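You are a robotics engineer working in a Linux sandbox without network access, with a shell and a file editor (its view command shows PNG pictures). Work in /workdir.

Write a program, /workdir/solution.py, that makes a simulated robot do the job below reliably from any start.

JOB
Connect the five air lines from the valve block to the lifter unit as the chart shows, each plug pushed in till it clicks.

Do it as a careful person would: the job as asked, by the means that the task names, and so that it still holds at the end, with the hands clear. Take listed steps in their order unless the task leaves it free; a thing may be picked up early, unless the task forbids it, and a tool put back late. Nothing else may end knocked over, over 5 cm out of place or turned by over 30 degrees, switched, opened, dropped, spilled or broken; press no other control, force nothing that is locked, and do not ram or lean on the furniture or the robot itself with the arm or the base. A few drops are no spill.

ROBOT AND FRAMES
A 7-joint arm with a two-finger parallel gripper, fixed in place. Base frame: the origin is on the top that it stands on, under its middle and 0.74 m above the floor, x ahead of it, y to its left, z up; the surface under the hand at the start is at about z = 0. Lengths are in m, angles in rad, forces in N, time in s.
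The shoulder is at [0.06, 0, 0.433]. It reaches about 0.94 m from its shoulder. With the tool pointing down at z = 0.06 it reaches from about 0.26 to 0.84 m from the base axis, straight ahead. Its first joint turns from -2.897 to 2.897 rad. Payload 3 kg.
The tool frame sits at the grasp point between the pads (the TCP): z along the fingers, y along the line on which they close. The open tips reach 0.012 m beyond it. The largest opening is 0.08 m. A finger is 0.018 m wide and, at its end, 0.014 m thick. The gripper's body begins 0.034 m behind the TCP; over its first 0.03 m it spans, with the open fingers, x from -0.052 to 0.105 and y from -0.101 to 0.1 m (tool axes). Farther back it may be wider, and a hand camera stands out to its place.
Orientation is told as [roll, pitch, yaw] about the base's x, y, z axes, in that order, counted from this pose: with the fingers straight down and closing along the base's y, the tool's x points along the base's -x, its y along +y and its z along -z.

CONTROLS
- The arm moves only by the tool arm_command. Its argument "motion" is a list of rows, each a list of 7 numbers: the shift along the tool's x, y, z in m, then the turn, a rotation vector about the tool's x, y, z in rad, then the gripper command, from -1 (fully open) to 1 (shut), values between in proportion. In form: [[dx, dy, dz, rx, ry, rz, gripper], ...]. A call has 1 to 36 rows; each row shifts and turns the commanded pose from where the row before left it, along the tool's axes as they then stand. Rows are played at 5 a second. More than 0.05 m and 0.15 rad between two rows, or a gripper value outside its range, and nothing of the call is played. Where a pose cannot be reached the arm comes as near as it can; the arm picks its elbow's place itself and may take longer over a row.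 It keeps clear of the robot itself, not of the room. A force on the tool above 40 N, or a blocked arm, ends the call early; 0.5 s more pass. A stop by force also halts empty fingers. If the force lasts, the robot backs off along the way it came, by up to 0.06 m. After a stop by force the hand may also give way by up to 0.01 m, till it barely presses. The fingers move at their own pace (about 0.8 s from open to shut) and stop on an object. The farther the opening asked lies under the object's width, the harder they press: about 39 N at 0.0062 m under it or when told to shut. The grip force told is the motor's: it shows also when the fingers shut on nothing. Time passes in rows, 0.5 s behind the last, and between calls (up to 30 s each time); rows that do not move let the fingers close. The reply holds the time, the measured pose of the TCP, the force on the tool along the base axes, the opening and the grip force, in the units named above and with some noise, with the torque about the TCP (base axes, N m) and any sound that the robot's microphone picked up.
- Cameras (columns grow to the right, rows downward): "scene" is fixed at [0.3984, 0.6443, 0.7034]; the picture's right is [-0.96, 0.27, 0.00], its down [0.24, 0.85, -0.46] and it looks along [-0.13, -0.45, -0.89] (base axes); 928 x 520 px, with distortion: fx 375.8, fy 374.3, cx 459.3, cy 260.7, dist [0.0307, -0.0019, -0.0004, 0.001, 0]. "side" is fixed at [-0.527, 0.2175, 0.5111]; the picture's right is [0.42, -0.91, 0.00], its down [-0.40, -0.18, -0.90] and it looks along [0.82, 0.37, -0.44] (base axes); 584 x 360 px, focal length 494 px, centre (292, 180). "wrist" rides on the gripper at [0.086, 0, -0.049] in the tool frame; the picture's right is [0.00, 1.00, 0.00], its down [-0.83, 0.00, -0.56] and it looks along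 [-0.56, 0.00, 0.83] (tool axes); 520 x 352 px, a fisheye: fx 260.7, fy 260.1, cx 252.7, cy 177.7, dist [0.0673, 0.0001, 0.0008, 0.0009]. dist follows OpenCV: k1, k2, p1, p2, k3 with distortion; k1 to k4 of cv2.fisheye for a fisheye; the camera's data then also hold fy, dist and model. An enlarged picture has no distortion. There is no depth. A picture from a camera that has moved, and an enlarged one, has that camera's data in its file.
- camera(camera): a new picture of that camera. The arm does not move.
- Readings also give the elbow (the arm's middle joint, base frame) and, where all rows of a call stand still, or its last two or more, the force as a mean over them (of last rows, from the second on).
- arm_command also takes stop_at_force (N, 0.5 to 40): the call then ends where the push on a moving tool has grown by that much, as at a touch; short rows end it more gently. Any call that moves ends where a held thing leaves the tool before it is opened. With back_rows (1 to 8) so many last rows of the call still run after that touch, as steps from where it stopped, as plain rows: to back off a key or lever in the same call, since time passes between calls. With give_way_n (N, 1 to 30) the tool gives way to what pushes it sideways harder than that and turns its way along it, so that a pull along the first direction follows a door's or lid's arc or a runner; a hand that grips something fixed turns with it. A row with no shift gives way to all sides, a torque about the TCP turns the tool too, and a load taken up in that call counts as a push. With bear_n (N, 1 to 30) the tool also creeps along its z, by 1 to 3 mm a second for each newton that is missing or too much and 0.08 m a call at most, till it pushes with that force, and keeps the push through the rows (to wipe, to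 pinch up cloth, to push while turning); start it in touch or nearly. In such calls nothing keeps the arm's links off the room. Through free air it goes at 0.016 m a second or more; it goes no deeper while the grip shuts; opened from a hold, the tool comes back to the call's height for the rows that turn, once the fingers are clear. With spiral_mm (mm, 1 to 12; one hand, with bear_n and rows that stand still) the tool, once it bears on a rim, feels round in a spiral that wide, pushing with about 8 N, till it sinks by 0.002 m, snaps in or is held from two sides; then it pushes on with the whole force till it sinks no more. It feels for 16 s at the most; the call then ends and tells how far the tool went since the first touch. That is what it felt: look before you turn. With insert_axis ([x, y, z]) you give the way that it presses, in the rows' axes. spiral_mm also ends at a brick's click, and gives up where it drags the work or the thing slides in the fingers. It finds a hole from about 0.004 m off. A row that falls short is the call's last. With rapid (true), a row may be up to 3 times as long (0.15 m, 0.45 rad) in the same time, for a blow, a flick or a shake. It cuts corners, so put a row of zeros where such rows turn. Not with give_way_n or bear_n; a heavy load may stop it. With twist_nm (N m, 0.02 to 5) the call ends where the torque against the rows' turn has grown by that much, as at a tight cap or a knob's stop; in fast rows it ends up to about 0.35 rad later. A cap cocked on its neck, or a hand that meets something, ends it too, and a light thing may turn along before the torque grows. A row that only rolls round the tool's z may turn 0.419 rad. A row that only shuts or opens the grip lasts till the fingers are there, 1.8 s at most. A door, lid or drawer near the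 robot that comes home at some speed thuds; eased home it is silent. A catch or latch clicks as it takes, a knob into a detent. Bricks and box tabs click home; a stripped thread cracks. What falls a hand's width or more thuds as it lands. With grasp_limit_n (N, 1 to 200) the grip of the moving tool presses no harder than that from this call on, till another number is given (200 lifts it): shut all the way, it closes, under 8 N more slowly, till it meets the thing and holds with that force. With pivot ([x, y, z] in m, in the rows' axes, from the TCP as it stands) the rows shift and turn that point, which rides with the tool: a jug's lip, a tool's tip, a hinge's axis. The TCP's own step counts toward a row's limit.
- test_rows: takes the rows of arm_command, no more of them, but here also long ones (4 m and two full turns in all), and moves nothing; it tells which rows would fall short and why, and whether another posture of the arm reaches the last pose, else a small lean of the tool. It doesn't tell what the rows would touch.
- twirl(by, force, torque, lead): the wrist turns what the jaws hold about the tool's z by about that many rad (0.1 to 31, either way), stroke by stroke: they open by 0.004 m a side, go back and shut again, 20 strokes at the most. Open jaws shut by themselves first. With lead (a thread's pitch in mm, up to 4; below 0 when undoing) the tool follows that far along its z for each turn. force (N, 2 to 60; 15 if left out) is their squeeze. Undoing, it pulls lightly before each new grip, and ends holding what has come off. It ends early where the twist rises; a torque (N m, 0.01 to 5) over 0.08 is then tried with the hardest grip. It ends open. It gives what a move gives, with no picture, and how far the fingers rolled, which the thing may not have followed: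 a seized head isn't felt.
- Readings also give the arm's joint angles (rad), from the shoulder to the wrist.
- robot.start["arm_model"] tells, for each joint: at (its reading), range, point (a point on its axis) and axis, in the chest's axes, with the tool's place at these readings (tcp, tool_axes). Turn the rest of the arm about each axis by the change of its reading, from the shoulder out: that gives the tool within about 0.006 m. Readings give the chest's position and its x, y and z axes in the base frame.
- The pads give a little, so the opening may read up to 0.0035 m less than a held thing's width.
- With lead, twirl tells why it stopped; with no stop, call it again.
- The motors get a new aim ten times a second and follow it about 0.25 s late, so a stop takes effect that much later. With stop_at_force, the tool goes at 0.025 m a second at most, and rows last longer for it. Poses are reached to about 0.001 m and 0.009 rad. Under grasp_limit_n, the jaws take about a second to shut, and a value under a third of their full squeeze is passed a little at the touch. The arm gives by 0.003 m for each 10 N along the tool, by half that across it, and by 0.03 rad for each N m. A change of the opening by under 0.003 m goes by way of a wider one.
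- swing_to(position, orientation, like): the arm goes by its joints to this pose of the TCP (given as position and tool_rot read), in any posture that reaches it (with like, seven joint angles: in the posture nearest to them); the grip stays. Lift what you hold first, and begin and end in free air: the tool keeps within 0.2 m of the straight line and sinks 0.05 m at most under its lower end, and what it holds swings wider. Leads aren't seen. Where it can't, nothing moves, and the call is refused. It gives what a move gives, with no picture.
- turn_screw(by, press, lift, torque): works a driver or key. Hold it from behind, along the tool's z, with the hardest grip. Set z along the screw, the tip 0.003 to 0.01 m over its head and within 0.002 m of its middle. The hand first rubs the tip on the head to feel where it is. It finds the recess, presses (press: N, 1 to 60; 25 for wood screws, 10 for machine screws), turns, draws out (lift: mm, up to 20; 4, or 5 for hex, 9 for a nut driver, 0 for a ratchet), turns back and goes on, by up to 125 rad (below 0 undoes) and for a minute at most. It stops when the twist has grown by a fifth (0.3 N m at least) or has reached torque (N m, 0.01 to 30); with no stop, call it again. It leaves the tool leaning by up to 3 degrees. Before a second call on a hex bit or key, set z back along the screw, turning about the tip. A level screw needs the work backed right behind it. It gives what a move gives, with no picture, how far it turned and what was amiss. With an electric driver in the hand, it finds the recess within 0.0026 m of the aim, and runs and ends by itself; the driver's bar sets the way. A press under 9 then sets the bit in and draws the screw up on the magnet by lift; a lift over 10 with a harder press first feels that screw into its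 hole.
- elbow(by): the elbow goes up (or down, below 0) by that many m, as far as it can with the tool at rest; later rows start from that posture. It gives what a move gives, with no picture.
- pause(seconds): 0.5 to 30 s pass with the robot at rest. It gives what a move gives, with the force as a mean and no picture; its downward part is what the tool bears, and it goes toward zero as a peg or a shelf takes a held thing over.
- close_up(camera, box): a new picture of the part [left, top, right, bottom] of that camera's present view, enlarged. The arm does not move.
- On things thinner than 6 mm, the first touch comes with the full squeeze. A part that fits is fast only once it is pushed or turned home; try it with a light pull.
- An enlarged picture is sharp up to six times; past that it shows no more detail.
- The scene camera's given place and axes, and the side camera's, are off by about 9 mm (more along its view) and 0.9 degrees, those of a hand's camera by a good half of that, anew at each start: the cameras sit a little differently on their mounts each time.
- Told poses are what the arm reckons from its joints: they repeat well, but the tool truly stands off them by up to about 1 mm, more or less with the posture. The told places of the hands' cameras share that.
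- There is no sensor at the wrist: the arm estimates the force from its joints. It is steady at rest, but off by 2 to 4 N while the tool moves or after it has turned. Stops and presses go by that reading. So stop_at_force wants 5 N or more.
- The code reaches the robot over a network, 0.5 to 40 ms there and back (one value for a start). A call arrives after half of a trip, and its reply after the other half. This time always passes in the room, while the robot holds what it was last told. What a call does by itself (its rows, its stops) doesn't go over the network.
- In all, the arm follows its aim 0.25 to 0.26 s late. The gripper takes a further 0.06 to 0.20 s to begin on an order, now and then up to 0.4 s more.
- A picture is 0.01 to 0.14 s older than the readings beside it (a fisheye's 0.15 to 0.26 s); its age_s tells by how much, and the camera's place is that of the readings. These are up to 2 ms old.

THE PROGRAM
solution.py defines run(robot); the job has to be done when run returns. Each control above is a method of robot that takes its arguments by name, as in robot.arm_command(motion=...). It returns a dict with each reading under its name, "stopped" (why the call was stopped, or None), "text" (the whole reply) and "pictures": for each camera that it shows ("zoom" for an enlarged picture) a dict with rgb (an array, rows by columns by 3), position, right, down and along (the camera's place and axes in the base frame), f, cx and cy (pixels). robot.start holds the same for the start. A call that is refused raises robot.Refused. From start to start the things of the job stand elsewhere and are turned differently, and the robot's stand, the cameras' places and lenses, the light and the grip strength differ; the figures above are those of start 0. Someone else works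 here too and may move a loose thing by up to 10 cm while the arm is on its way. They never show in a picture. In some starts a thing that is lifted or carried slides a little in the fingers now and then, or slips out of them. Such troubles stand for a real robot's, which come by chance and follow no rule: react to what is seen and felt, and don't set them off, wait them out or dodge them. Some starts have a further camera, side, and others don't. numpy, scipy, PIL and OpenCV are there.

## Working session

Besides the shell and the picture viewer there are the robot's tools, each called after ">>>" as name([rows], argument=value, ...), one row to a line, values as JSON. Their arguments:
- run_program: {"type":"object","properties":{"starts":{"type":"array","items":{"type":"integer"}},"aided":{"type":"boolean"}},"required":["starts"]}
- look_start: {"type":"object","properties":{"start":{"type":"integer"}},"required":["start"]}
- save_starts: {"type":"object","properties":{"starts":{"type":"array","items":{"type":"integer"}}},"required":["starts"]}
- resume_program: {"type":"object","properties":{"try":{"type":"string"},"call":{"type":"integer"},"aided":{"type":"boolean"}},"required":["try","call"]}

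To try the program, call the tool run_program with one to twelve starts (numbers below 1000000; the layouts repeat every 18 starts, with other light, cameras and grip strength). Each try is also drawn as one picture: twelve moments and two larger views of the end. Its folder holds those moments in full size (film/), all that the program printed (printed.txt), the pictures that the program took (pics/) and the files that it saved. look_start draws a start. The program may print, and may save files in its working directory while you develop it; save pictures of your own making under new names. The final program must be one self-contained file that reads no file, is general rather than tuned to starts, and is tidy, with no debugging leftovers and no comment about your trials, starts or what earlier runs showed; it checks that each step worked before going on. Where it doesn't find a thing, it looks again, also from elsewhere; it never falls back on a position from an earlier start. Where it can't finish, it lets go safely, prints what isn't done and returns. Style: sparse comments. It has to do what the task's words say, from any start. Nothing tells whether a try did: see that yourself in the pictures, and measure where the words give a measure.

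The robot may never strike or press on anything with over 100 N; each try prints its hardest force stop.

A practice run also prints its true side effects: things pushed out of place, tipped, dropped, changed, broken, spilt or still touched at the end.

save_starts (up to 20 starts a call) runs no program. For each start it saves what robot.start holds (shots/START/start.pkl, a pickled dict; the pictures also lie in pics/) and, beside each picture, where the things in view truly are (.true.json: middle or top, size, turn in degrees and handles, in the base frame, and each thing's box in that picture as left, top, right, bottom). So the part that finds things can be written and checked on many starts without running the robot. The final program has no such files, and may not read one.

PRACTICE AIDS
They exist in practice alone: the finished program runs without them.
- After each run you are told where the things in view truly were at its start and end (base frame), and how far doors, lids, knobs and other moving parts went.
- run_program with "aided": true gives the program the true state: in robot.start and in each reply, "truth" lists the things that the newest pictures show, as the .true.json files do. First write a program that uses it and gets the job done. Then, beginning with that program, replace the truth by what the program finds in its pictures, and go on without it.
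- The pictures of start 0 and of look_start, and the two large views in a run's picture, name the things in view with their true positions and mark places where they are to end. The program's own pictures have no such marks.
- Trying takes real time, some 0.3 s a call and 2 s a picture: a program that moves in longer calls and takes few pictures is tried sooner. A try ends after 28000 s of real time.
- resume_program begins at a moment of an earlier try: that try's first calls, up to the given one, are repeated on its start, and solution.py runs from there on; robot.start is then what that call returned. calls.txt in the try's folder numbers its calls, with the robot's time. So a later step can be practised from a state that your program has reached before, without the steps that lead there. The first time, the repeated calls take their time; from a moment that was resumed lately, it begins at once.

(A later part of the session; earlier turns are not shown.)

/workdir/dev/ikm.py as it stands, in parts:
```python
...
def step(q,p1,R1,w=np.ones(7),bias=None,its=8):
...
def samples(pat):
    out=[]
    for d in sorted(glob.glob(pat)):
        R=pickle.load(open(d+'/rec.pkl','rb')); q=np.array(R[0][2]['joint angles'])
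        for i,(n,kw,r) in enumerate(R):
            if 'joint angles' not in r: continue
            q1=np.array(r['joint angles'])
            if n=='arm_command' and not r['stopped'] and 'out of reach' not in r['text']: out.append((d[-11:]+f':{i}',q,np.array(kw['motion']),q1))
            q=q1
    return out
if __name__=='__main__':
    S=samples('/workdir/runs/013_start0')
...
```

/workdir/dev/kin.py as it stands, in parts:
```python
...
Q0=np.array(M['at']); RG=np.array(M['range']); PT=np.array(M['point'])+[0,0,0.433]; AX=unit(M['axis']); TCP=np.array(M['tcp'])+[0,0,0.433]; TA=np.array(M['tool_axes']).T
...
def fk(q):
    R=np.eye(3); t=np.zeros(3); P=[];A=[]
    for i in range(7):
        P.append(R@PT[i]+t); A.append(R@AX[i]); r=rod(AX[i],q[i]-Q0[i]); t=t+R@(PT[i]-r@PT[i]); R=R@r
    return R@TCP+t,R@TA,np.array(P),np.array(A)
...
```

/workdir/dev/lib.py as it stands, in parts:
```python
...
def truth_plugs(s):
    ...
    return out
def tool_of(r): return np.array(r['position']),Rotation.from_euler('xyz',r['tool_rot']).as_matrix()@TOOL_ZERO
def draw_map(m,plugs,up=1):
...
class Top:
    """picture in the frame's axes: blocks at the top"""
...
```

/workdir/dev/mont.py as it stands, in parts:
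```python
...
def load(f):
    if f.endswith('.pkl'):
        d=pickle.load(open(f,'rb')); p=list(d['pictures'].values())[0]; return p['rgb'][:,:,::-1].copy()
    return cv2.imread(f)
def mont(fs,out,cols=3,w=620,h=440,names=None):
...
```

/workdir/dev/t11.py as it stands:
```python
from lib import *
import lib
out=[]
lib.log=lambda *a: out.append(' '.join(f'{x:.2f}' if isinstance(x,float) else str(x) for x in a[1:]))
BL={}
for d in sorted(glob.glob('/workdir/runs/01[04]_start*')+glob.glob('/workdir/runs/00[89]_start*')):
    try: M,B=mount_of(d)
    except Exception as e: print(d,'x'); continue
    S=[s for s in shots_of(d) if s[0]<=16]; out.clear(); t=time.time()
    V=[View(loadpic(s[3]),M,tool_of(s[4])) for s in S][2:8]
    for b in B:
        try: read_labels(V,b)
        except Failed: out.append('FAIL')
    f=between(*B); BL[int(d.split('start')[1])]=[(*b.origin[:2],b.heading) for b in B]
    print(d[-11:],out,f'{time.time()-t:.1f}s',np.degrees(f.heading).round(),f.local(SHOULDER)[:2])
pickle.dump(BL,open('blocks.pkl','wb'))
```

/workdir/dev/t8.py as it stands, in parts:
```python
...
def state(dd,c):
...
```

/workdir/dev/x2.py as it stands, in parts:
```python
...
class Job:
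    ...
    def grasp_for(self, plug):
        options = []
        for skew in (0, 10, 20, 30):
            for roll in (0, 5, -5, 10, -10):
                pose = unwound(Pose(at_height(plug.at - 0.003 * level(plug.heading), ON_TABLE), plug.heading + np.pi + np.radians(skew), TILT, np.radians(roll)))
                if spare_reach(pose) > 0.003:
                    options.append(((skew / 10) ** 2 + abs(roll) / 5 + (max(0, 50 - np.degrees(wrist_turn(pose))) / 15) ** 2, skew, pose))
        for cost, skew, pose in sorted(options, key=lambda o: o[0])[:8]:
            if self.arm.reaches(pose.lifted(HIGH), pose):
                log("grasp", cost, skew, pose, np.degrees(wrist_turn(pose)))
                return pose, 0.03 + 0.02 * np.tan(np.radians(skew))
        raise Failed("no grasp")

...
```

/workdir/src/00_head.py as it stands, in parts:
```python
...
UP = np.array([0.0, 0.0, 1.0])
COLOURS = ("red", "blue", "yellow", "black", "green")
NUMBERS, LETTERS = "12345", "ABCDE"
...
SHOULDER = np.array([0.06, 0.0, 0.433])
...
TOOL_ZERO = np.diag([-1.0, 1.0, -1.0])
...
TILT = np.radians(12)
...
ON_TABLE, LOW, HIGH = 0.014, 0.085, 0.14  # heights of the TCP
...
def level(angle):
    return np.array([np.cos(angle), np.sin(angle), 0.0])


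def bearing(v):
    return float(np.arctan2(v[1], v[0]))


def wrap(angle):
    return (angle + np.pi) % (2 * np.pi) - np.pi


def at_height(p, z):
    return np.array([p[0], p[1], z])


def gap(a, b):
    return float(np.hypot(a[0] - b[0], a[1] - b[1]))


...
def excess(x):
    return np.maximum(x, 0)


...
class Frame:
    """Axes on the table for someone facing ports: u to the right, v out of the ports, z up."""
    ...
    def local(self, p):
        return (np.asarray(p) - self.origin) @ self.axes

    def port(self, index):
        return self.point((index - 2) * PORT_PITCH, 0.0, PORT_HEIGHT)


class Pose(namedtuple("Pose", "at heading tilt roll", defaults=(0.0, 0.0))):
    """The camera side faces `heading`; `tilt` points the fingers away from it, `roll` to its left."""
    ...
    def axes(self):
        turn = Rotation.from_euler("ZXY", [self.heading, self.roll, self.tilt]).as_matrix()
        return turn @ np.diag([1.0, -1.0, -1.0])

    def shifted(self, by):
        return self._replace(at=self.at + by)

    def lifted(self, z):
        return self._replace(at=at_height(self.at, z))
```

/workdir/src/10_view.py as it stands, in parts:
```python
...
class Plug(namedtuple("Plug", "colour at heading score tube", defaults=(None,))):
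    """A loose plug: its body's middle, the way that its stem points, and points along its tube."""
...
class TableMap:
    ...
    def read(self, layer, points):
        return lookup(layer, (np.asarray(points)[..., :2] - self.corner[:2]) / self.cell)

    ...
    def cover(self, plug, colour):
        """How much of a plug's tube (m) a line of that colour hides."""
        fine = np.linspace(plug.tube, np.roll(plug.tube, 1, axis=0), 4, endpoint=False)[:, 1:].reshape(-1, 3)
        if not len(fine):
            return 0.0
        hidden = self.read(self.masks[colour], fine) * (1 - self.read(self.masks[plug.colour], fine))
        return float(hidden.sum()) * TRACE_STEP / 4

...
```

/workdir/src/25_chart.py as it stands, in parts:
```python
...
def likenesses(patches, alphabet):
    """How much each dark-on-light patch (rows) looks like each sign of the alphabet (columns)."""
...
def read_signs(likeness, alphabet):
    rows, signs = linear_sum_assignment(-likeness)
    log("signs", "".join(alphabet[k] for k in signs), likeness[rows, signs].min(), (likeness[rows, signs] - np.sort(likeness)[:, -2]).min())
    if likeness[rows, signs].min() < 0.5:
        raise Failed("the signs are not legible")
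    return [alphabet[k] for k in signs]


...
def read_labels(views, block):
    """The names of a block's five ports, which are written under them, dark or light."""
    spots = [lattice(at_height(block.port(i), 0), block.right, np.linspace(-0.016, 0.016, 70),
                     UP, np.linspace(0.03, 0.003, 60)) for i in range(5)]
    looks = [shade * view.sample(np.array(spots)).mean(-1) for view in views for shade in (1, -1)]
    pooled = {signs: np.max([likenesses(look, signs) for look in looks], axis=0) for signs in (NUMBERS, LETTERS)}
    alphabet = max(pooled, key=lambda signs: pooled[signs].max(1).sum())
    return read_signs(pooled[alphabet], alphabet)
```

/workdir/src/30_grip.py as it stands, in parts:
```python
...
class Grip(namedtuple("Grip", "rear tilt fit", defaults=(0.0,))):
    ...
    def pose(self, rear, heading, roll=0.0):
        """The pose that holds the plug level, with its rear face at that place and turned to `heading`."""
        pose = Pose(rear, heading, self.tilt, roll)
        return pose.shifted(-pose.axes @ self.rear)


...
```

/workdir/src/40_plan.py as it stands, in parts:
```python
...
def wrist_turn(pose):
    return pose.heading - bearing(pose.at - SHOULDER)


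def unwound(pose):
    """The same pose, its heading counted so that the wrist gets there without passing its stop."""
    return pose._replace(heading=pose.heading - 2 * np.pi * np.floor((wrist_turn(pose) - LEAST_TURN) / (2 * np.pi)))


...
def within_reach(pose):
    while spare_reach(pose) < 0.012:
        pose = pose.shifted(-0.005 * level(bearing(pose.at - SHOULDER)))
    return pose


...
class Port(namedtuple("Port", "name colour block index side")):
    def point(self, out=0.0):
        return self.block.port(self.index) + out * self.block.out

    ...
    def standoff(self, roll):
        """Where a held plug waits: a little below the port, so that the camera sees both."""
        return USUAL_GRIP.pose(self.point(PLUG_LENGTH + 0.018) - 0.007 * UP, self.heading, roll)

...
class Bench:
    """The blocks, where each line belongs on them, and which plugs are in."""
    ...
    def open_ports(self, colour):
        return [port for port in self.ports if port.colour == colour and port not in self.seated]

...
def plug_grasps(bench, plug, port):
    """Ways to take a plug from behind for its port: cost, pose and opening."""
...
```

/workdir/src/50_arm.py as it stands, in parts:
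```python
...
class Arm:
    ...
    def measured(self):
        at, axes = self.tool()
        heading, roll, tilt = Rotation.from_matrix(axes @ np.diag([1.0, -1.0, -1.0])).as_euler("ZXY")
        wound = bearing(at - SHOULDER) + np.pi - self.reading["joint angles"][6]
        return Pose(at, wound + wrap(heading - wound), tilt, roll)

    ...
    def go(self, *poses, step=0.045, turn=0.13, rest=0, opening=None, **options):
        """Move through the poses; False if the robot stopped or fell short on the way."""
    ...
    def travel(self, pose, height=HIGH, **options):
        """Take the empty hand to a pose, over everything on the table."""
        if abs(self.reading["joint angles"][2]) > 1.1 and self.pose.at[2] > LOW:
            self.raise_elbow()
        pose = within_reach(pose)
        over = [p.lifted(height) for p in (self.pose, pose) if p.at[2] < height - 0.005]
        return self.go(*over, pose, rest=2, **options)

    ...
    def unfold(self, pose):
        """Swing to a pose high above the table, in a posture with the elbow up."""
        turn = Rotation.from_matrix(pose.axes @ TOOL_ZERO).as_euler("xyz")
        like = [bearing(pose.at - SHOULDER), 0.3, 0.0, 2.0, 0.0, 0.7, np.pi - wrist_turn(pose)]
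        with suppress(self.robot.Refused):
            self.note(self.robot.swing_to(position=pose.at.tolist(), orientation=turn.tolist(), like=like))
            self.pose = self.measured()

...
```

```bash
cd /workdir; python - <<'E'
p='src/25_chart.py'; s=open(p).read()
a=s.index('    pooled = {signs')
s=s[:a]+'''    clearest = {}
    for alphabet in (NUMBERS, LETTERS):
        readings = np.array([likenesses(look, alphabet) for look in looks])
        clearest[alphabet] = readings[readings.max(2).argmax(0), range(5)]
    alphabet = max(clearest, key=lambda signs: clearest[signs].max(1).sum())
    return read_signs(clearest[alphabet], alphabet)


'''
open(p,'w').write(s)
E
cd dev; python t11.py | cut -c1-60 | head -8; cat > k2.py <<'E'
from ikm import *
import lib
CH={'red': ('1', 'B'), 'blue': ('2', 'A'), 'yellow': ('3', 'D'), 'black': ('4', 'E'), 'green': ('5', 'C')}
BL=pickle.load(open('blocks.pkl','rb'))
class Fake:
    class Refused(Exception): pass
    def __init__(s,q): s.q=np.array(q,float); s.reset(); s.start=s.reply('')
    def reset(s): s.err=0; s.ex=1; s.q5=-9; s.q6=9; s.q4=0; s.jump=0
    def reply(s,t):
        p,R,_,_=fk(s.q); return {'position':p,'tool_rot':Rotation.from_matrix(R@TOOL_ZERO).as_euler('xyz'),'joint angles':s.q.copy(),'width':0.03,'stopped':None,'text':t}
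    def arm_command(s,motion,**k):
        p,R,_,_=fk(s.q)
        for r in np.array(motion):
            p=p+R@r[:3]; R=R@Rotation.from_rotvec(r[3:6]).as_matrix(); q,e=step(s.q,p,R); s.jump=max(s.jump,abs(q-s.q).max()); s.q=q; s.err=max(s.err,e)
            P=fk(q)[2]; s.ex=min(s.ex,gap(P[3],(-0.2,0.19))); s.q5=max(s.q5,abs(q[4])); s.q6=min(s.q6,q[5]); s.q4=max(s.q4,q[3])
        return s.reply('')
    def swing_to(s,position,orientation,like):
        R=Rotation.from_euler('xyz',orientation).as_matrix()@TOOL_ZERO; q=np.clip(like,RG[:,0],RG[:,1])
        for _ in range(12): q,e=step(q,np.array(position),R,bias=lambda q:0.5*(np.array(like)-q))
        s.q=q; return s.reply('')
    def elbow(s,by): return s.reply('')
    def tell(s):
        o=dict(err=s.err,mast=s.ex,q5=s.q5,q6=s.q6,q4=s.q4,jump=s.jump); s.reset(); return o
def bench_of(s):
    b=Bench([Frame(r,r[2]) for r in BL[s]],[list(NUMBERS),list(LETTERS)],CH); b.edge=0.335; return b
if __name__=='__main__':
    for z in (0.015,0.05,0.1,0.15,0.2,0.25,0.3,0.4):
        o=f'z={z:.3f}'
        for r in (0.22,0.25,0.28,0.32,0.36,0.4,0.45):
            F=Fake(Q0); p=Pose(at_height(SHOULDER+r*level(0),z),np.pi); F.swing_to(p.at,Rotation.from_matrix(p.axes@TOOL_ZERO).as_euler('xyz'),[0,0.3,0,2,0,0.7,0]); o+=f' | {r} a={F.q[5]:5.2f} q4={F.q[3]:.2f}'
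        print(o)
E
python k2.py
```

```text
008_start10 ['12345 0.88 0.44', 'ABCDE 0.95 0.31'] 0.2s 135.
008_start11 ['12345 0.88 0.42', 'ABCDE 0.89 0.30'] 0.2s 90.0
008_start17 ['12345 0.89 0.42', 'ABCDE 0.95 0.29'] 0.2s 90.0
/008_start9 ['12345 0.86 0.43', 'ABCDE 0.91 0.29'] 0.2s 90.0
/009_start0 ['12345 0.88 0.44', 'ABCDE 0.94 0.29'] 0.2s 135.
009_start11 ['12345 0.87 0.45', 'ABCDE 0.86 0.28'] 0.2s 90.0
/010_start1 ['12345 0.87 0.45', 'ABCDE 0.95 0.29'] 0.2s 90.0
/010_start2 ['12345 0.86 0.42', 'ABCDE 0.96 0.28'] 0.2s 90.0
z=0.015 | 0.22 a=-0.58 q4=2.93 | 0.25 a=-0.53 q4=2.87 | 0.28 a=-0.43 q4=2.81 | 0.32 a=-0.32 q4=2.72 | 0.36 a=-0.21 q4=2.63 | 0.4 a=-0.11 q4=2.52 | 0.45 a= 0.01 q4=2.38
z=0.050 | 0.22 a=-0.55 q4=3.01 | 0.25 a=-0.45 q4=2.96 | 0.28 a=-0.35 q4=2.89 | 0.32 a=-0.24 q4=2.79 | 0.36 a=-0.14 q4=2.69 | 0.4 a=-0.05 q4=2.58 | 0.45 a= 0.06 q4=2.43
z=0.100 | 0.22 a=-0.51 q4=3.04 | 0.25 a=-0.30 q4=3.04 | 0.28 a=-0.20 q4=2.98 | 0.32 a=-0.11 q4=2.88 | 0.36 a=-0.02 q4=2.77 | 0.4 a= 0.06 q4=2.65 | 0.45 a= 0.16 q4=2.50
z=0.150 | 0.22 a= 0.00 q4=3.04 | 0.25 a= 0.02 q4=3.04 | 0.28 a= 0.01 q4=3.04 | 0.32 a= 0.06 q4=2.94 | 0.36 a= 0.13 q4=2.82 | 0.4 a= 0.19 q4=2.70 | 0.45 a= 0.27 q4=2.54
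z=0.200 | 0.22 a= 1.19 q4=3.04 | 0.25 a= 1.22 q4=3.04 | 0.28 a= 0.37 q4=3.04 | 0.32 a= 0.27 q4=2.97 | 0.36 a= 0.30 q4=2.85 | 0.4 a= 0.34 q4=2.73 | 0.45 a= 0.40 q4=2.57
z=0.250 | 0.22 a= 1.74 q4=3.04 | 0.25 a= 1.74 q4=3.04 | 0.28 a= 0.71 q4=3.04 | 0.32 a= 0.48 q4=2.97 | 0.36 a= 0.48 q4=2.85 | 0.4 a= 0.50 q4=2.73 | 0.45 a= 0.53 q4=2.57
z=0.300 | 0.22 a= 1.77 q4=3.04 | 0.25 a= 1.47 q4=3.04 | 0.28 a= 0.82 q4=3.04 | 0.32 a= 0.69 q4=2.94 | 0.36 a= 0.67 q4=2.82 | 0.4 a= 0.66 q4=2.70 | 0.45 a= 0.68 q4=2.54
z=0.400 | 0.22 a= 1.30 q4=3.02 | 0.25 a= 1.20 q4=2.96 | 0.28 a= 1.12 q4=2.89 | 0.32 a= 1.05 q4=2.80 | 0.36 a= 1.00 q4=2.69 | 0.4 a= 0.97 q4=2.58 | 0.45 a= 0.96 q4=2.44
```

```bash
cd /workdir/dev; cat > k3.py <<'E'
from k2 import *
P=dict(lz=0.145,lr=0.0,lturn=50,ltilt=-15,via=70,rmin=0.38,oturn=6,like3=0.0,pre=0.11,seed=0)
for a in sys.argv[1:]: k,v=a.split('='); P[k]=float(v)
def eased(pose,least,rmin):
    d=pose.at-SHOULDER; pose=within_reach(pose.shifted(excess(rmin-gap(pose.at,SHOULDER))*level(bearing(d))))
    t=wrist_turn(pose); return pose._replace(heading=pose.heading+np.clip(t,np.radians(least),np.radians(380))-t)
bad=Counter(); n=0; rng=np.random.default_rng(int(P['seed']))
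for s in sorted(BL):
    bench=bench_of(s); f=bench.frame; F=Fake(Q0); arm=Arm(F)
    over=unwound(Pose(f.point(0,0.19,0.32),f.heading+np.radians(P['oturn']),np.radians(-9)))
    def rep(tag):
        o=F.tell(); w=[k for k,c in (('err',o['err']>0.002),('mast',o['mast']<0.115),('q5',o['q5']>2.0),('jump',o['jump']>0.6)) if c]
        for k in w: bad[tag.split()[-1],k]+=1
        if w and P.get('v'): print(s,tag,{k:round(float(v),3) for k,v in o.items()},F.q.round(2))
        if o['err']>0.002: arm.pose=arm.measured()
    def look(at,h):
        p=eased(Pose(at_height(at,P['lz']),h,np.radians(P['ltilt'])),P['lturn'],0)
        arm.travel(eased(p.shifted(-0.067*level(p.heading)),0,P['lr']))
    for c in COLOURS:
        T=[p for p in truth_plugs(s) if p.colour==c]
        if not T: continue
        plug=max(T,key=lambda p:f.local(p.at)[0]); valve,port=bench.open_ports(c); n+=1
        if P['seed']: plug=plug._replace(at=plug.at+f.axes@(*rng.uniform(-0.03,0.03,2),0),heading=plug.heading+rng.uniform(-0.3,0.3))
        arm.unfold(over); F.reset()
        G=sorted(plug_grasps(bench,plug,port),key=lambda g:g[0])
        if not G: bad['nograsp']+=1; P.get('v') and print(s,c,'no grasp',gap(plug.at,SHOULDER),np.degrees(wrap(plug.heading+np.pi-bearing(plug.at-SHOULDER)))); continue
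        g=G[0][1]; tag=f'{c} r={gap(g.at,SHOULDER):.2f} t={np.degrees(wrist_turn(g)):.0f}'
        look(plug.at,g.heading); rep(tag+' look')
        arm.go(g.lifted(P['pre']),g,step=0.03); rep(tag+' pick')
        top=eased(g._replace(at=at_height(plug.point(-0.04),0.3)),P['via'],P['rmin'])
        arm.go(g.lifted(0.05),top,eased(top.lifted(0.48),P['via'],P['rmin']),step=0.03); rep(tag+' lift')
        pu=f.local(port.point())[0]; v=rng.uniform(0.15,0.24); S=f.point(pu-np.sqrt(rng.uniform(0.29,0.36)**2-v*v),v)
        end=port.standoff(0).lifted(LOW+0.01).shifted(0.04*f.out); a=at_height(S,0.48)-0.04*f.out
        W=[eased(end._replace(at=at_height(a+(end.at-a)*x,z)),P['via']*(x<0.9),0) for x,z in ((0,0.48),(0,0.41),(0.3,0.35),(0.6,0.27),(0.85,0.18),(1,0.095))]
        arm.go(*W,port.standoff(0).lifted(LOW),port.standoff(0),step=0.03); rep(tag+' down')
        home=port.standoff(0).shifted(-0.03*f.out+0.007*UP)
        arm.go(home,home.lifted(0.09),step=0.012); rep(tag+' home')
        arm.travel(over); rep(tag+' back'); arm.unfold(over)
        mate=Plug(c,at_height(S,0.0075),f.heading+np.radians(rng.uniform(80,150))-np.pi,1)
        g=min(plug_grasps(bench,mate,valve),key=lambda g:g[0])[1]
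        look(mate.at,g.heading); arm.go(g.lifted(P['pre']),g,step=0.03); rep(tag+' pick2')
        e=valve.standoff(0)
        arm.go(g.lifted(0.05),Pose(at_height((g.at+e.at)/2+0.04*f.right,0.17),(g.heading+e.heading)/2,TILT),e.shifted(0.03*f.out).lifted(0.14),e.lifted(LOW),e,e.shifted(-0.03*f.out+0.007*UP),step=0.03); rep(tag+' valve')
        arm.travel(over); rep(tag+' back2')
print(sys.argv[1:],n,dict(bad))
E
time python k3.py v=1
```

```text
0 blue r=0.31 t=29 pick {'err': 0.0, 'mast': 0.097, 'q5': 1.818, 'q6': -0.037, 'q4': 2.896, 'jump': 0.735} [ 2.3   0.79 -0.34  2.54  1.3   0.23  1.76]
0 blue r=0.31 t=29 lift {'err': 0.111, 'mast': 0.098, 'q5': 1.24, 'q6': 0.251, 'q4': 2.77, 'jump': 1.358} [ 1.59 -0.51  0.16  2.44 -0.12  1.29  2.  ]
0 black r=0.46 t=80 lift {'err': 0.019, 'mast': 0.216, 'q5': 0.268, 'q6': 0.133, 'q4': 2.487, 'jump': 1.202} [ 1.68 -0.24 -0.17  2.2  -0.25  1.27  2.02]
0 black r=0.46 t=80 down {'err': 0.007, 'mast': 0.148, 'q5': 0.721, 'q6': -0.004, 'q4': 2.775, 'jump': 0.393} [ 1.95  0.64 -0.19  2.69  0.72 -0.    1.84]
1 blue r=0.33 t=28 lift {'err': 0.0, 'mast': 0.114, 'q5': 1.197, 'q6': 0.315, 'q4': 2.753, 'jump': 0.28} [ 2.86  0.84 -2.28  2.42  0.4   1.37  1.52]
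1 black r=0.41 t=72 down {'err': 0.038, 'mast': 0.183, 'q5': 0.622, 'q6': -0.049, 'q4': 2.782, 'jump': 0.659} [ 0.99  0.64 -0.19  2.7   0.62 -0.05  1.78]
2 blue r=0.40 t=38 lift {'err': 0.0, 'mast': 0.087, 'q5': 0.873, 'q6': 0.33, 'q4': 2.563, 'jump': 0.312} [ 2.86  0.88 -2.05  2.23  0.55  1.42  1.41]
2 blue r=0.40 t=38 down {'err': 0.0, 'mast': 0.1, 'q5': 1.225, 'q6': 0.563, 'q4': 2.36, 'jump': 0.194} [ 1.56  1.01 -0.77  2.29  1.22  0.56  1.37]
3 blue r=0.37 t=44 lift {'err': 0.0, 'mast': 0.079, 'q5': 0.74, 'q6': 0.195, 'q4': 2.661, 'jump': 0.337} [ 2.86  0.93 -2.13  2.32  0.55  1.44  1.39]
3 blue r=0.37 t=44 down {'err': 0.0, 'mast': 0.092, 'q5': 1.133, 'q6': 0.508, 'q4': 2.302, 'jump': 0.249} [ 1.34  1.   -0.73  2.23  1.13  0.51  1.29]
3 black r=0.45 t=50 lift {'err': 0.0, 'mast': 0.23, 'q5': 0.512, 'q6': 0.308, 'q4': 2.425, 'jump': 0.61} [ 2.77  0.39 -2.1   2.14  0.14  1.27  1.78]
3 black r=0.45 t=50 down {'err': 0.03, 'mast': 0.252, 'q5': 0.623, 'q6': -0.043, 'q4': 2.778, 'jump': 0.598} [ 1.    0.64 -0.19  2.7   0.62 -0.04  1.78]
4 red r=0.49 t=63 lift {'err': 0.017, 'mast': 0.227, 'q5': 0.233, 'q6': 0.304, 'q4': 2.309, 'jump': 0.956} [ 1.92 -0.08 -0.43  2.02 -0.23  1.29  2.08]
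4 blue r=0.40 t=67 lift {'err': 0.075, 'mast': 0.126, 'q5': 0.287, 'q6': 0.086, 'q4': 2.629, 'jump': 1.201} [ 1.73 -0.37  0.17  2.32 -0.14  1.27  2.01]
4 black r=0.40 t=48 lift {'err': 0.086, 'mast': 0.173, 'q5': 0.608, 'q6': 0.219, 'q4': 2.583, 'jump': 1.407} [ 1.49 -0.32  0.07  2.28 -0.18  1.28  2.05]
4 black r=0.40 t=48 down {'err': 0.008, 'mast': 0.145, 'q5': 0.723, 'q6': 0.008, 'q4': 2.769, 'jump': 0.445} [ 1.97  0.64 -0.19  2.69  0.72  0.01  1.86]
5 black r=0.39 t=58 down {'err': 0.052, 'mast': 0.192, 'q5': 0.631, 'q6': -0.052, 'q4': 2.786, 'jump': 0.927} [ 0.99  0.64 -0.18  2.71  0.63 -0.05  1.78]
7 blue r=0.29 t=32 pick {'err': 0.0, 'mast': 0.276, 'q5': 1.88, 'q6': -0.027, 'q4': 2.911, 'jump': 0.737} [ 1.32  0.75 -0.19  2.58  1.26  0.1   1.71]
7 blue r=0.29 t=32 lift {'err': 0.0, 'mast': 0.081, 'q5': 1.197, 'q6': 0.134, 'q4': 2.809, 'jump': 0.303} [ 2.85  0.96 -2.21  2.41  0.51  1.44  1.41]
7 blue r=0.29 t=32 down {'err': 0.0, 'mast': 0.096, 'q5': 1.179, 'q6': 0.41, 'q4': 2.44, 'jump': 0.254} [ 1.38  0.91 -0.66  2.36  1.18  0.41  1.28]
7 yellow no grasp 0.7250553827309437 101.9561856637258
8 black r=0.49 t=67 lift {'err': 0.002, 'mast': 0.284, 'q5': 0.185, 'q6': 0.284, 'q4': 2.316, 'jump': 0.768} [ 2.44  0.27 -1.93  2.03  0.05  1.27  1.85]
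8 black r=0.49 t=67 down {'err': 0.068, 'mast': 0.296, 'q5': 0.788, 'q6': 0.1, 'q4': 2.68, 'jump': 1.066} [ 1.24  0.67 -0.3   2.6   0.79  0.1   1.77]
9 blue no grasp 0.37324297058623523 -7.918432347764698
9 black r=0.47 t=43 lift {'err': 0.006, 'mast': 0.246, 'q5': 0.681, 'q6': 0.439, 'q4': 2.32, 'jump': 0.525} [ 2.77  0.3  -1.94  2.04  0.08  1.27  1.83]
9 black r=0.47 t=43 down {'err': 0.049, 'mast': 0.259, 'q5': 0.907, 'q6': 0.187, 'q4': 2.657, 'jump': 0.739} [ 1.51  0.68 -0.35  2.57  0.91  0.19  1.87]
10 blue r=0.30 t=21 pick {'err': 0.003, 'mast': 0.04, 'q5': 1.904, 'q6': -0.095, 'q4': 2.914, 'jump': 0.663} [ 2.58  0.84 -0.48  2.54  1.47  0.38  1.79]
10 blue r=0.30 t=21 lift {'err': 0.096, 'mast': 0.048, 'q5': 1.405, 'q6': 0.377, 'q4': 2.764, 'jump': 1.294} [ 1.67 -0.51  0.18  2.44 -0.11  1.29  1.99]
10 black r=0.41 t=40 lift {'err': 0.064, 'mast': 0.136, 'q5': 0.803, 'q6': 0.317, 'q4': 2.541, 'jump': 1.006} [ 1.54 -0.28  0.06  2.24 -0.18  1.27  2.05]
10 black r=0.41 t=40 down {'err': 0.017, 'mast': 0.148, 'q5': 0.714, 'q6': 0.001, 'q4': 2.773, 'jump': 0.589} [ 1.95  0.64 -0.19  2.69  0.71  0.    1.86]
11 red r=0.49 t=71 down {'err': 0.131, 'mast': 0.308, 'q5': 0.748, 'q6': 0.321, 'q4': 2.504, 'jump': 1.294} [ 1.35  0.78 -0.48  2.36  0.75  0.32  1.8 ]
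11 blue no grasp 0.44679980805274805 -4.173656291159627
12 blue r=0.35 t=75 lift {'err': 0.0, 'mast': 0.037, 'q5': 0.934, 'q6': -0.065, 'q4': 2.78, 'jump': 0.366} [ 2.83  1.17 -2.16  2.38  0.68  1.57  1.24]
12 blue r=0.35 t=75 down {'err': 0.0, 'mast': 0.049, 'q5': 1.475, 'q6': 0.539, 'q4': 2.351, 'jump': 0.201} [ 1.72  1.12 -0.82  2.24  1.47  0.54  0.54]
12 black r=0.33 t=96 lift {'err': 0.0, 'mast': 0.093, 'q5': 0.793, 'q6': -0.264, 'q4': 2.826, 'jump': 0.305} [ 2.85  0.93 -2.27  2.46  0.47  1.34  1.15]
12 black r=0.33 t=96 down {'err': 0.0, 'mast': 0.106, 'q5': 0.849, 'q6': -0.4, 'q4': 2.896, 'jump': 0.33} [ 0.72  0.69  0.02  2.77  0.61 -0.4   0.95]
13 blue r=0.25 t=116 pick {'err': 0.0, 'mast': 0.321, 'q5': 2.608, 'q6': -0.038, 'q4': 2.939, 'jump': 0.835} [ 1.5   0.87 -0.41  2.55  2.61  0.22 -0.82]
13 blue r=0.25 t=116 lift {'err': 0.211, 'mast': 0.324, 'q5': 2.862, 'q6': -0.576, 'q4': 2.623, 'jump': 0.507} [ 2.14  0.06 -1.35  2.46  2.86 -0.58 -1.53]
13 blue r=0.25 t=116 down {'err': 0.385, 'mast': 0.335, 'q5': 2.862, 'q6': -0.576, 'q4': 2.4, 'jump': 0.653} [ 0.8   0.94 -0.1   1.78  2.84 -0.44 -1.33]
13 blue r=0.25 t=116 home {'err': 0.0, 'mast': 0.481, 'q5': 2.829, 'q6': -0.49, 'q4': 1.826, 'jump': 0.026} [ 0.72  0.82 -0.08  1.83  2.82 -0.49 -1.41]
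13 blue r=0.25 t=116 back {'err': 0.154, 'mast': 0.454, 'q5': 2.862, 'q6': -0.576, 'q4': 2.106, 'jump': 0.142} [ 0.27  0.51  0.66  2.11  2.86 -0.58 -1.37]
14 blue r=0.34 t=25 lift {'err': 0.007, 'mast': 0.001, 'q5': 1.332, 'q6': 0.404, 'q4': 2.73, 'jump': 0.893} [ 2.7   1.5  -2.16  2.33  0.9   1.83  1.03]
14 blue r=0.34 t=25 down {'err': 0.0, 'mast': 0.034, 'q5': 1.613, 'q6': 1.162, 'q4': 2.295, 'jump': 0.206} [ 1.99  1.56 -1.12  2.18  1.61  1.16  1.42]
14 yellow no grasp 0.7371324792218997 103.33248127964836
15 red r=0.47 t=74 down {'err': 0.101, 'mast': 0.279, 'q5': 0.767, 'q6': 0.224, 'q4': 2.521, 'jump': 1.315} [ 1.24  0.74 -0.43  2.45  0.77  0.22  1.69]
16 black r=0.39 t=60 down {'err': 0.003, 'mast': 0.22, 'q5': 0.412, 'q6': -0.163, 'q4': 2.869, 'jump': 0.291} [ 0.8   0.64 -0.18  2.79  0.39 -0.16  1.85]
17 yellow no grasp 0.7838405709136327 110.92041656814985
['v=1'] 85 {('pick', 'mast'): 2, ('pick', 'jump'): 4, ('lift', 'err'): 10, ('lift', 'mast'): 9, ('lift', 'jump'): 10, ('down', 'err'): 12, ('down', 'jump'): 7, ('down', 'mast'): 6, 'nograsp': 5, ('pick', 'err'): 1, ('pick', 'q5'): 1, ('lift', 'q5'): 1, ('down', 'q5'): 1, ('home', 'q5'): 1, ('back', 'err'): 1, ('back', 'q5'): 1}
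real	0m21.445s
user	0m21.547s
sys	0m0.047s
```

```bash
cd /workdir/dev; (python k3.py via=110; python k3.py via=110 rmin=0.5;  python k3.py via=90 rmin=0.56; python k3.py via=110 rmin=0.56 oturn=25) & (python k3.py via=140; python k3.py via=110 rmin=0.56; python k3.py via=110 rmin=0.56 lz=0.2 lr=0.4 lturn=80; python k3.py via=90 rmin=0.56 lz=0.2 lr=0.4 lturn=80 ltilt=-8); wait
```

```text
['via=110'] 85 {('pick', 'mast'): 2, ('pick', 'jump'): 4, ('lift', 'err'): 4, ('lift', 'mast'): 11, ('lift', 'jump'): 4, ('down', 'mast'): 9, 'nograsp': 5, ('down', 'err'): 4, ('down', 'jump'): 2, ('home', 'err'): 2, ('back', 'err'): 3, ('pick', 'err'): 1, ('down', 'q5'): 2, ('home', 'q5'): 2, ('pick', 'q5'): 1, ('lift', 'q5'): 1, ('back', 'q5'): 1}
['via=140'] 85 {('pick', 'mast'): 2, ('pick', 'jump'): 4, ('lift', 'mast'): 12, ('down', 'mast'): 13, ('back', 'mast'): 3, 'nograsp': 5, ('down', 'err'): 2, ('home', 'err'): 1, ('back', 'err'): 2, ('pick', 'err'): 1, ('lift', 'err'): 5, ('lift', 'jump'): 1, ('pick', 'q5'): 1, ('lift', 'q5'): 1, ('down', 'q5'): 1, ('home', 'q5'): 1, ('back', 'q5'): 1}
['via=110', 'rmin=0.56'] 85 {('pick', 'mast'): 2, ('pick', 'jump'): 4, ('lift', 'mast'): 2, 'nograsp': 5, ('pick', 'err'): 1, ('pick', 'q5'): 1, ('lift', 'err'): 1, ('lift', 'q5'): 1, ('down', 'err'): 2, ('down', 'q5'): 1, ('home', 'q5'): 1, ('back', 'err'): 1, ('back', 'q5'): 1, ('down', 'jump'): 1}
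['via=110', 'rmin=0.5'] 85 {('pick', 'mast'): 2, ('pick', 'jump'): 4, ('lift', 'mast'): 3, ('down', 'err'): 7, ('home', 'err'): 4, ('down', 'jump'): 2, 'nograsp': 5, ('pick', 'err'): 1, ('pick', 'q5'): 1, ('lift', 'err'): 1, ('lift', 'q5'): 1, ('down', 'q5'): 1, ('home', 'q5'): 1, ('back', 'err'): 2, ('back', 'q5'): 1}
['via=90', 'rmin=0.56'] 85 {('pick', 'mast'): 2, ('pick', 'jump'): 4, ('lift', 'mast'): 2, 'nograsp': 5, ('down', 'err'): 4, ('down', 'jump'): 3, ('home', 'err'): 1, ('pick', 'err'): 1, ('pick', 'q5'): 1, ('lift', 'err'): 1, ('lift', 'q5'): 1, ('down', 'q5'): 1, ('home', 'q5'): 1, ('back', 'err'): 1, ('back', 'q5'): 1}
['via=110', 'rmin=0.56', 'lz=0.2', 'lr=0.4', 'lturn=80'] 85 {('pick', 'mast'): 2, ('lift', 'mast'): 2, 'nograsp': 5, ('pick', 'err'): 2, ('down', 'err'): 1, ('down', 'jump'): 1}
['via=90', 'rmin=0.56', 'lz=0.2', 'lr=0.4', 'lturn=80', 'ltilt=-8'] 85 {('pick', 'mast'): 2, ('lift', 'mast'): 2, 'nograsp': 5, ('down', 'err'): 3, ('down', 'jump'): 2, ('home', 'err'): 1, ('pick', 'err'): 2}
['via=110', 'rmin=0.56', 'oturn=25'] 85 {('pick', 'mast'): 2, ('pick', 'jump'): 4, ('lift', 'mast'): 2, 'nograsp': 5, ('pick', 'err'): 1, ('pick', 'q5'): 1, ('lift', 'err'): 1, ('lift', 'q5'): 1, ('down', 'err'): 2, ('down', 'q5'): 1, ('home', 'q5'): 1, ('back', 'err'): 1, ('back', 'q5'): 1, ('down', 'jump'): 1}
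```

```bash
cd /workdir/dev; A="via=110 rmin=0.56 lz=0.2 lr=0.4 lturn=80"; (python k3.py $A v=1; python k3.py $A v=1 seed=1) > /tmp/a & (python k3.py $A seed=2; python k3.py $A seed=2 rmin=0.6; python k3.py $A seed=2 lz=0.145;python k3.py $A seed=2 lr=0.45; ) > /tmp/b; wait; cat /tmp/a /tmp/b | sed "s/'//g"
```

```text
0 blue r=0.31 t=29 pick {err: 0.0, mast: 0.097, q5: 1.303, q6: 0.113, q4: 2.858, jump: 0.346} [ 2.3   0.79 -0.34  2.54  1.3   0.23  1.76]
0 blue r=0.31 t=29 lift {err: 0.0, mast: 0.097, q5: 1.24, q6: 0.251, q4: 2.637, jump: 0.165} [ 2.86 -0.07 -1.1   1.99 -0.29  1.14  1.42]
7 yellow no grasp 0.7250553827309437 101.9561856637258
9 blue no grasp 0.37324297058623523 -7.918432347764698
10 blue r=0.30 t=21 pick {err: 0.003, mast: 0.04, q5: 1.467, q6: 0.101, q4: 2.875, jump: 0.385} [ 2.58  0.84 -0.48  2.54  1.47  0.38  1.79]
10 blue r=0.30 t=21 lift {err: 0.0, mast: 0.048, q5: 1.405, q6: 0.388, q4: 2.635, jump: 0.173} [ 2.86 -0.05 -1.    2.   -0.27  1.13  1.41]
11 blue no grasp 0.44679980805274805 -4.173656291159627
13 blue r=0.25 t=116 pick {err: 0.016, mast: 0.384, q5: 0.8, q6: -0.576, q4: 3.037, jump: 0.467} [ 1.17  0.86 -0.37  2.88 -0.12 -0.58  1.62]
14 blue r=0.34 t=25 down {err: 0.147, mast: 0.316, q5: 1.531, q6: 0.373, q4: 2.572, jump: 1.337} [ 1.29  0.82 -0.51  2.27  0.7   0.37  1.79]
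14 yellow no grasp 0.7371324792218997 103.33248127964836
17 yellow no grasp 0.7838405709136327 110.92041656814985
[via=110, rmin=0.56, lz=0.2, lr=0.4, lturn=80, v=1] 85 {(pick, mast): 2, (lift, mast): 2, nograsp: 5, (pick, err): 2, (down, err): 1, (down, jump): 1}
0 blue r=0.29 t=18 pick {err: 0.002, mast: 0.037, q5: 1.528, q6: 0.097, q4: 2.885, jump: 0.38} [ 2.59  0.87 -0.53  2.55  1.53  0.45  1.81]
0 blue r=0.29 t=18 lift {err: 0.0, mast: 0.044, q5: 1.468, q6: 0.447, q4: 2.64, jump: 0.149} [ 2.86 -0.06 -1.06  1.99 -0.28  1.13  1.41]
2 red no grasp 0.4625569456971514 100.92041830876119
2 blue r=0.41 t=27 down {err: 0.141, mast: 0.281, q5: 1.443, q6: 0.344, q4: 2.715, jump: 1.119} [ 1.38  0.36 -0.82  2.68  0.38  0.34  1.75]
4 green r=0.61 t=32 down {err: 0.0, mast: 0.029, q5: 1.441, q6: 0.504, q4: 2.535, jump: 0.119} [ 2.59  1.05 -0.82  2.43  1.44  0.63  1.32]
4 green r=0.61 t=32 home {err: 0.0, mast: 0.041, q5: 1.482, q6: 0.613, q4: 2.558, jump: 0.032} [ 2.66  0.94 -0.95  2.56  1.36  0.64  1.28]
4 green r=0.61 t=32 back {err: 0.0, mast: 0.043, q5: 1.284, q6: 0.658, q4: 2.633, jump: 0.101} [ 2.66  0.67 -1.38  2.11  0.97  1.05  1.45]
5 yellow no grasp 0.6914952238996399 124.59618798584762
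7 yellow no grasp 0.6934796191496801 114.77604250525172
[via=110, rmin=0.56, lz=0.2, lr=0.4, lturn=80, seed=2] 85 {(down, mast): 1, nograsp: 4, (pick, mast): 2, (lift, mast): 2, (pick, err): 1, (lift, err): 1}
[via=110, rmin=0.56, lz=0.2, lr=0.4, lturn=80, seed=2, rmin=0.6] 85 {(down, mast): 1, nograsp: 4, (pick, mast): 2, (lift, mast): 2, (pick, err): 1, (lift, err): 1}
[via=110, rmin=0.56, lz=0.2, lr=0.4, lturn=80, seed=2, lz=0.145] 85 {(down, mast): 1, nograsp: 4, (pick, mast): 2, (lift, mast): 2, (pick, err): 1, (lift, err): 1}
[via=110, rmin=0.56, lz=0.2, lr=0.4, lturn=80, seed=2, lr=0.45] 85 {(down, mast): 1, nograsp: 4, (pick, mast): 2, (lift, mast): 2, (pick, err): 1, (lift, err): 1}Traceback (most recent call last):
  File "/workdir/dev/k3.py", line 40, in <module>
    g=min(plug_grasps(bench,mate,valve),key=lambda g:g[0])[1]
      ~~~^^^^^^^^^^^^^^^^^^^^^^^^^^^^^^^^^^^^^^^^^^^^^^^^^
ValueError: min() iterable argument is empty
```

```bash
cd /workdir/dev; cat > t12.py <<'E'
from t8 import *
ims=[];N=[]
for a in ['12_0','10_1','10_2','12_4','10_5','14_7','10_8','10_9','12_11','14_12','14_13','14_16']:
    try: L=state(a,0)
    except Exception as e: print(a,e); continue
    o=[]
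    for x,y in combinations([c for c in COLOURS if L.loose[c]],2):
        p,q=L.table.cover(L.loose[x][0],y),L.table.cover(L.loose[y][0],x)
        if max(p,q)>0.0005: o.append(f'{x}<{y} {p*1000:.1f} / {q*1000:.1f}')
    print(a,len(L.plugs),o,[len(p.tube) for p in L.plugs])
    T=Top(L.table,L.bench.frame,0.76/466,0.38,-0.02,0.42); ims.append(T.im); N.append(a)
mont(ims,'../v/m.png',3,466,270,N)
E
python t12.py
```

```text
12_0 10 ['yellow<green 0.0 / 7.2'] [80, 80, 80, 80, 80, 80, 80, 80, 80, 80]
10_1 10 ['blue<black 14.8 / 6.7', 'yellow<green 5.6 / 5.2'] [80, 80, 80, 80, 80, 80, 80, 80, 80, 80]
10_2 6 ['red<black 5.0 / 11.5'] [80, 80, 80, 80, 80, 80]
12_4 10 ['red<black 9.9 / 12.5', 'yellow<green 0.0 / 26.8', 'black<green 0.0 / 0.8'] [80, 80, 80, 80, 80, 80, 80, 80, 80, 80]
10_5 7 [] [80, 80, 80, 80, 80, 80, 80]
14_7 8 ['red<black 8.0 / 0.1', 'blue<black 23.5 / 0.0'] [80, 80, 80, 80, 80, 80, 80, 80]
10_8 10 ['yellow<green 6.8 / 8.6'] [80, 80, 80, 80, 80, 80, 80, 80, 80, 80]
10_9 10 ['red<black 1.4 / 0.0', 'red<green 12.6 / 0.0', 'blue<black 6.2 / 0.6'] [80, 80, 80, 80, 80, 80, 80, 80, 80, 80]
12_11 10 ['red<black 0.0 / 10.1', 'yellow<green 3.5 / 11.9'] [80, 80, 80, 80, 80, 80, 80, 80, 80, 80]
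14_12 10 ['blue<black 0.0 / 29.0'] [80, 80, 80, 80, 80, 80, 80, 80, 80, 80]
14_13 10 ['red<black 3.2 / 0.4', 'red<green 10.8 / 0.0', 'yellow<black 0.0 / 1.5', 'black<green 23.7 / 0.8'] [80, 80, 80, 80, 80, 80, 80, 80, 80, 80]
14_16 10 [] [80, 80, 80, 80, 80, 80, 80, 80, 80, 80]
```

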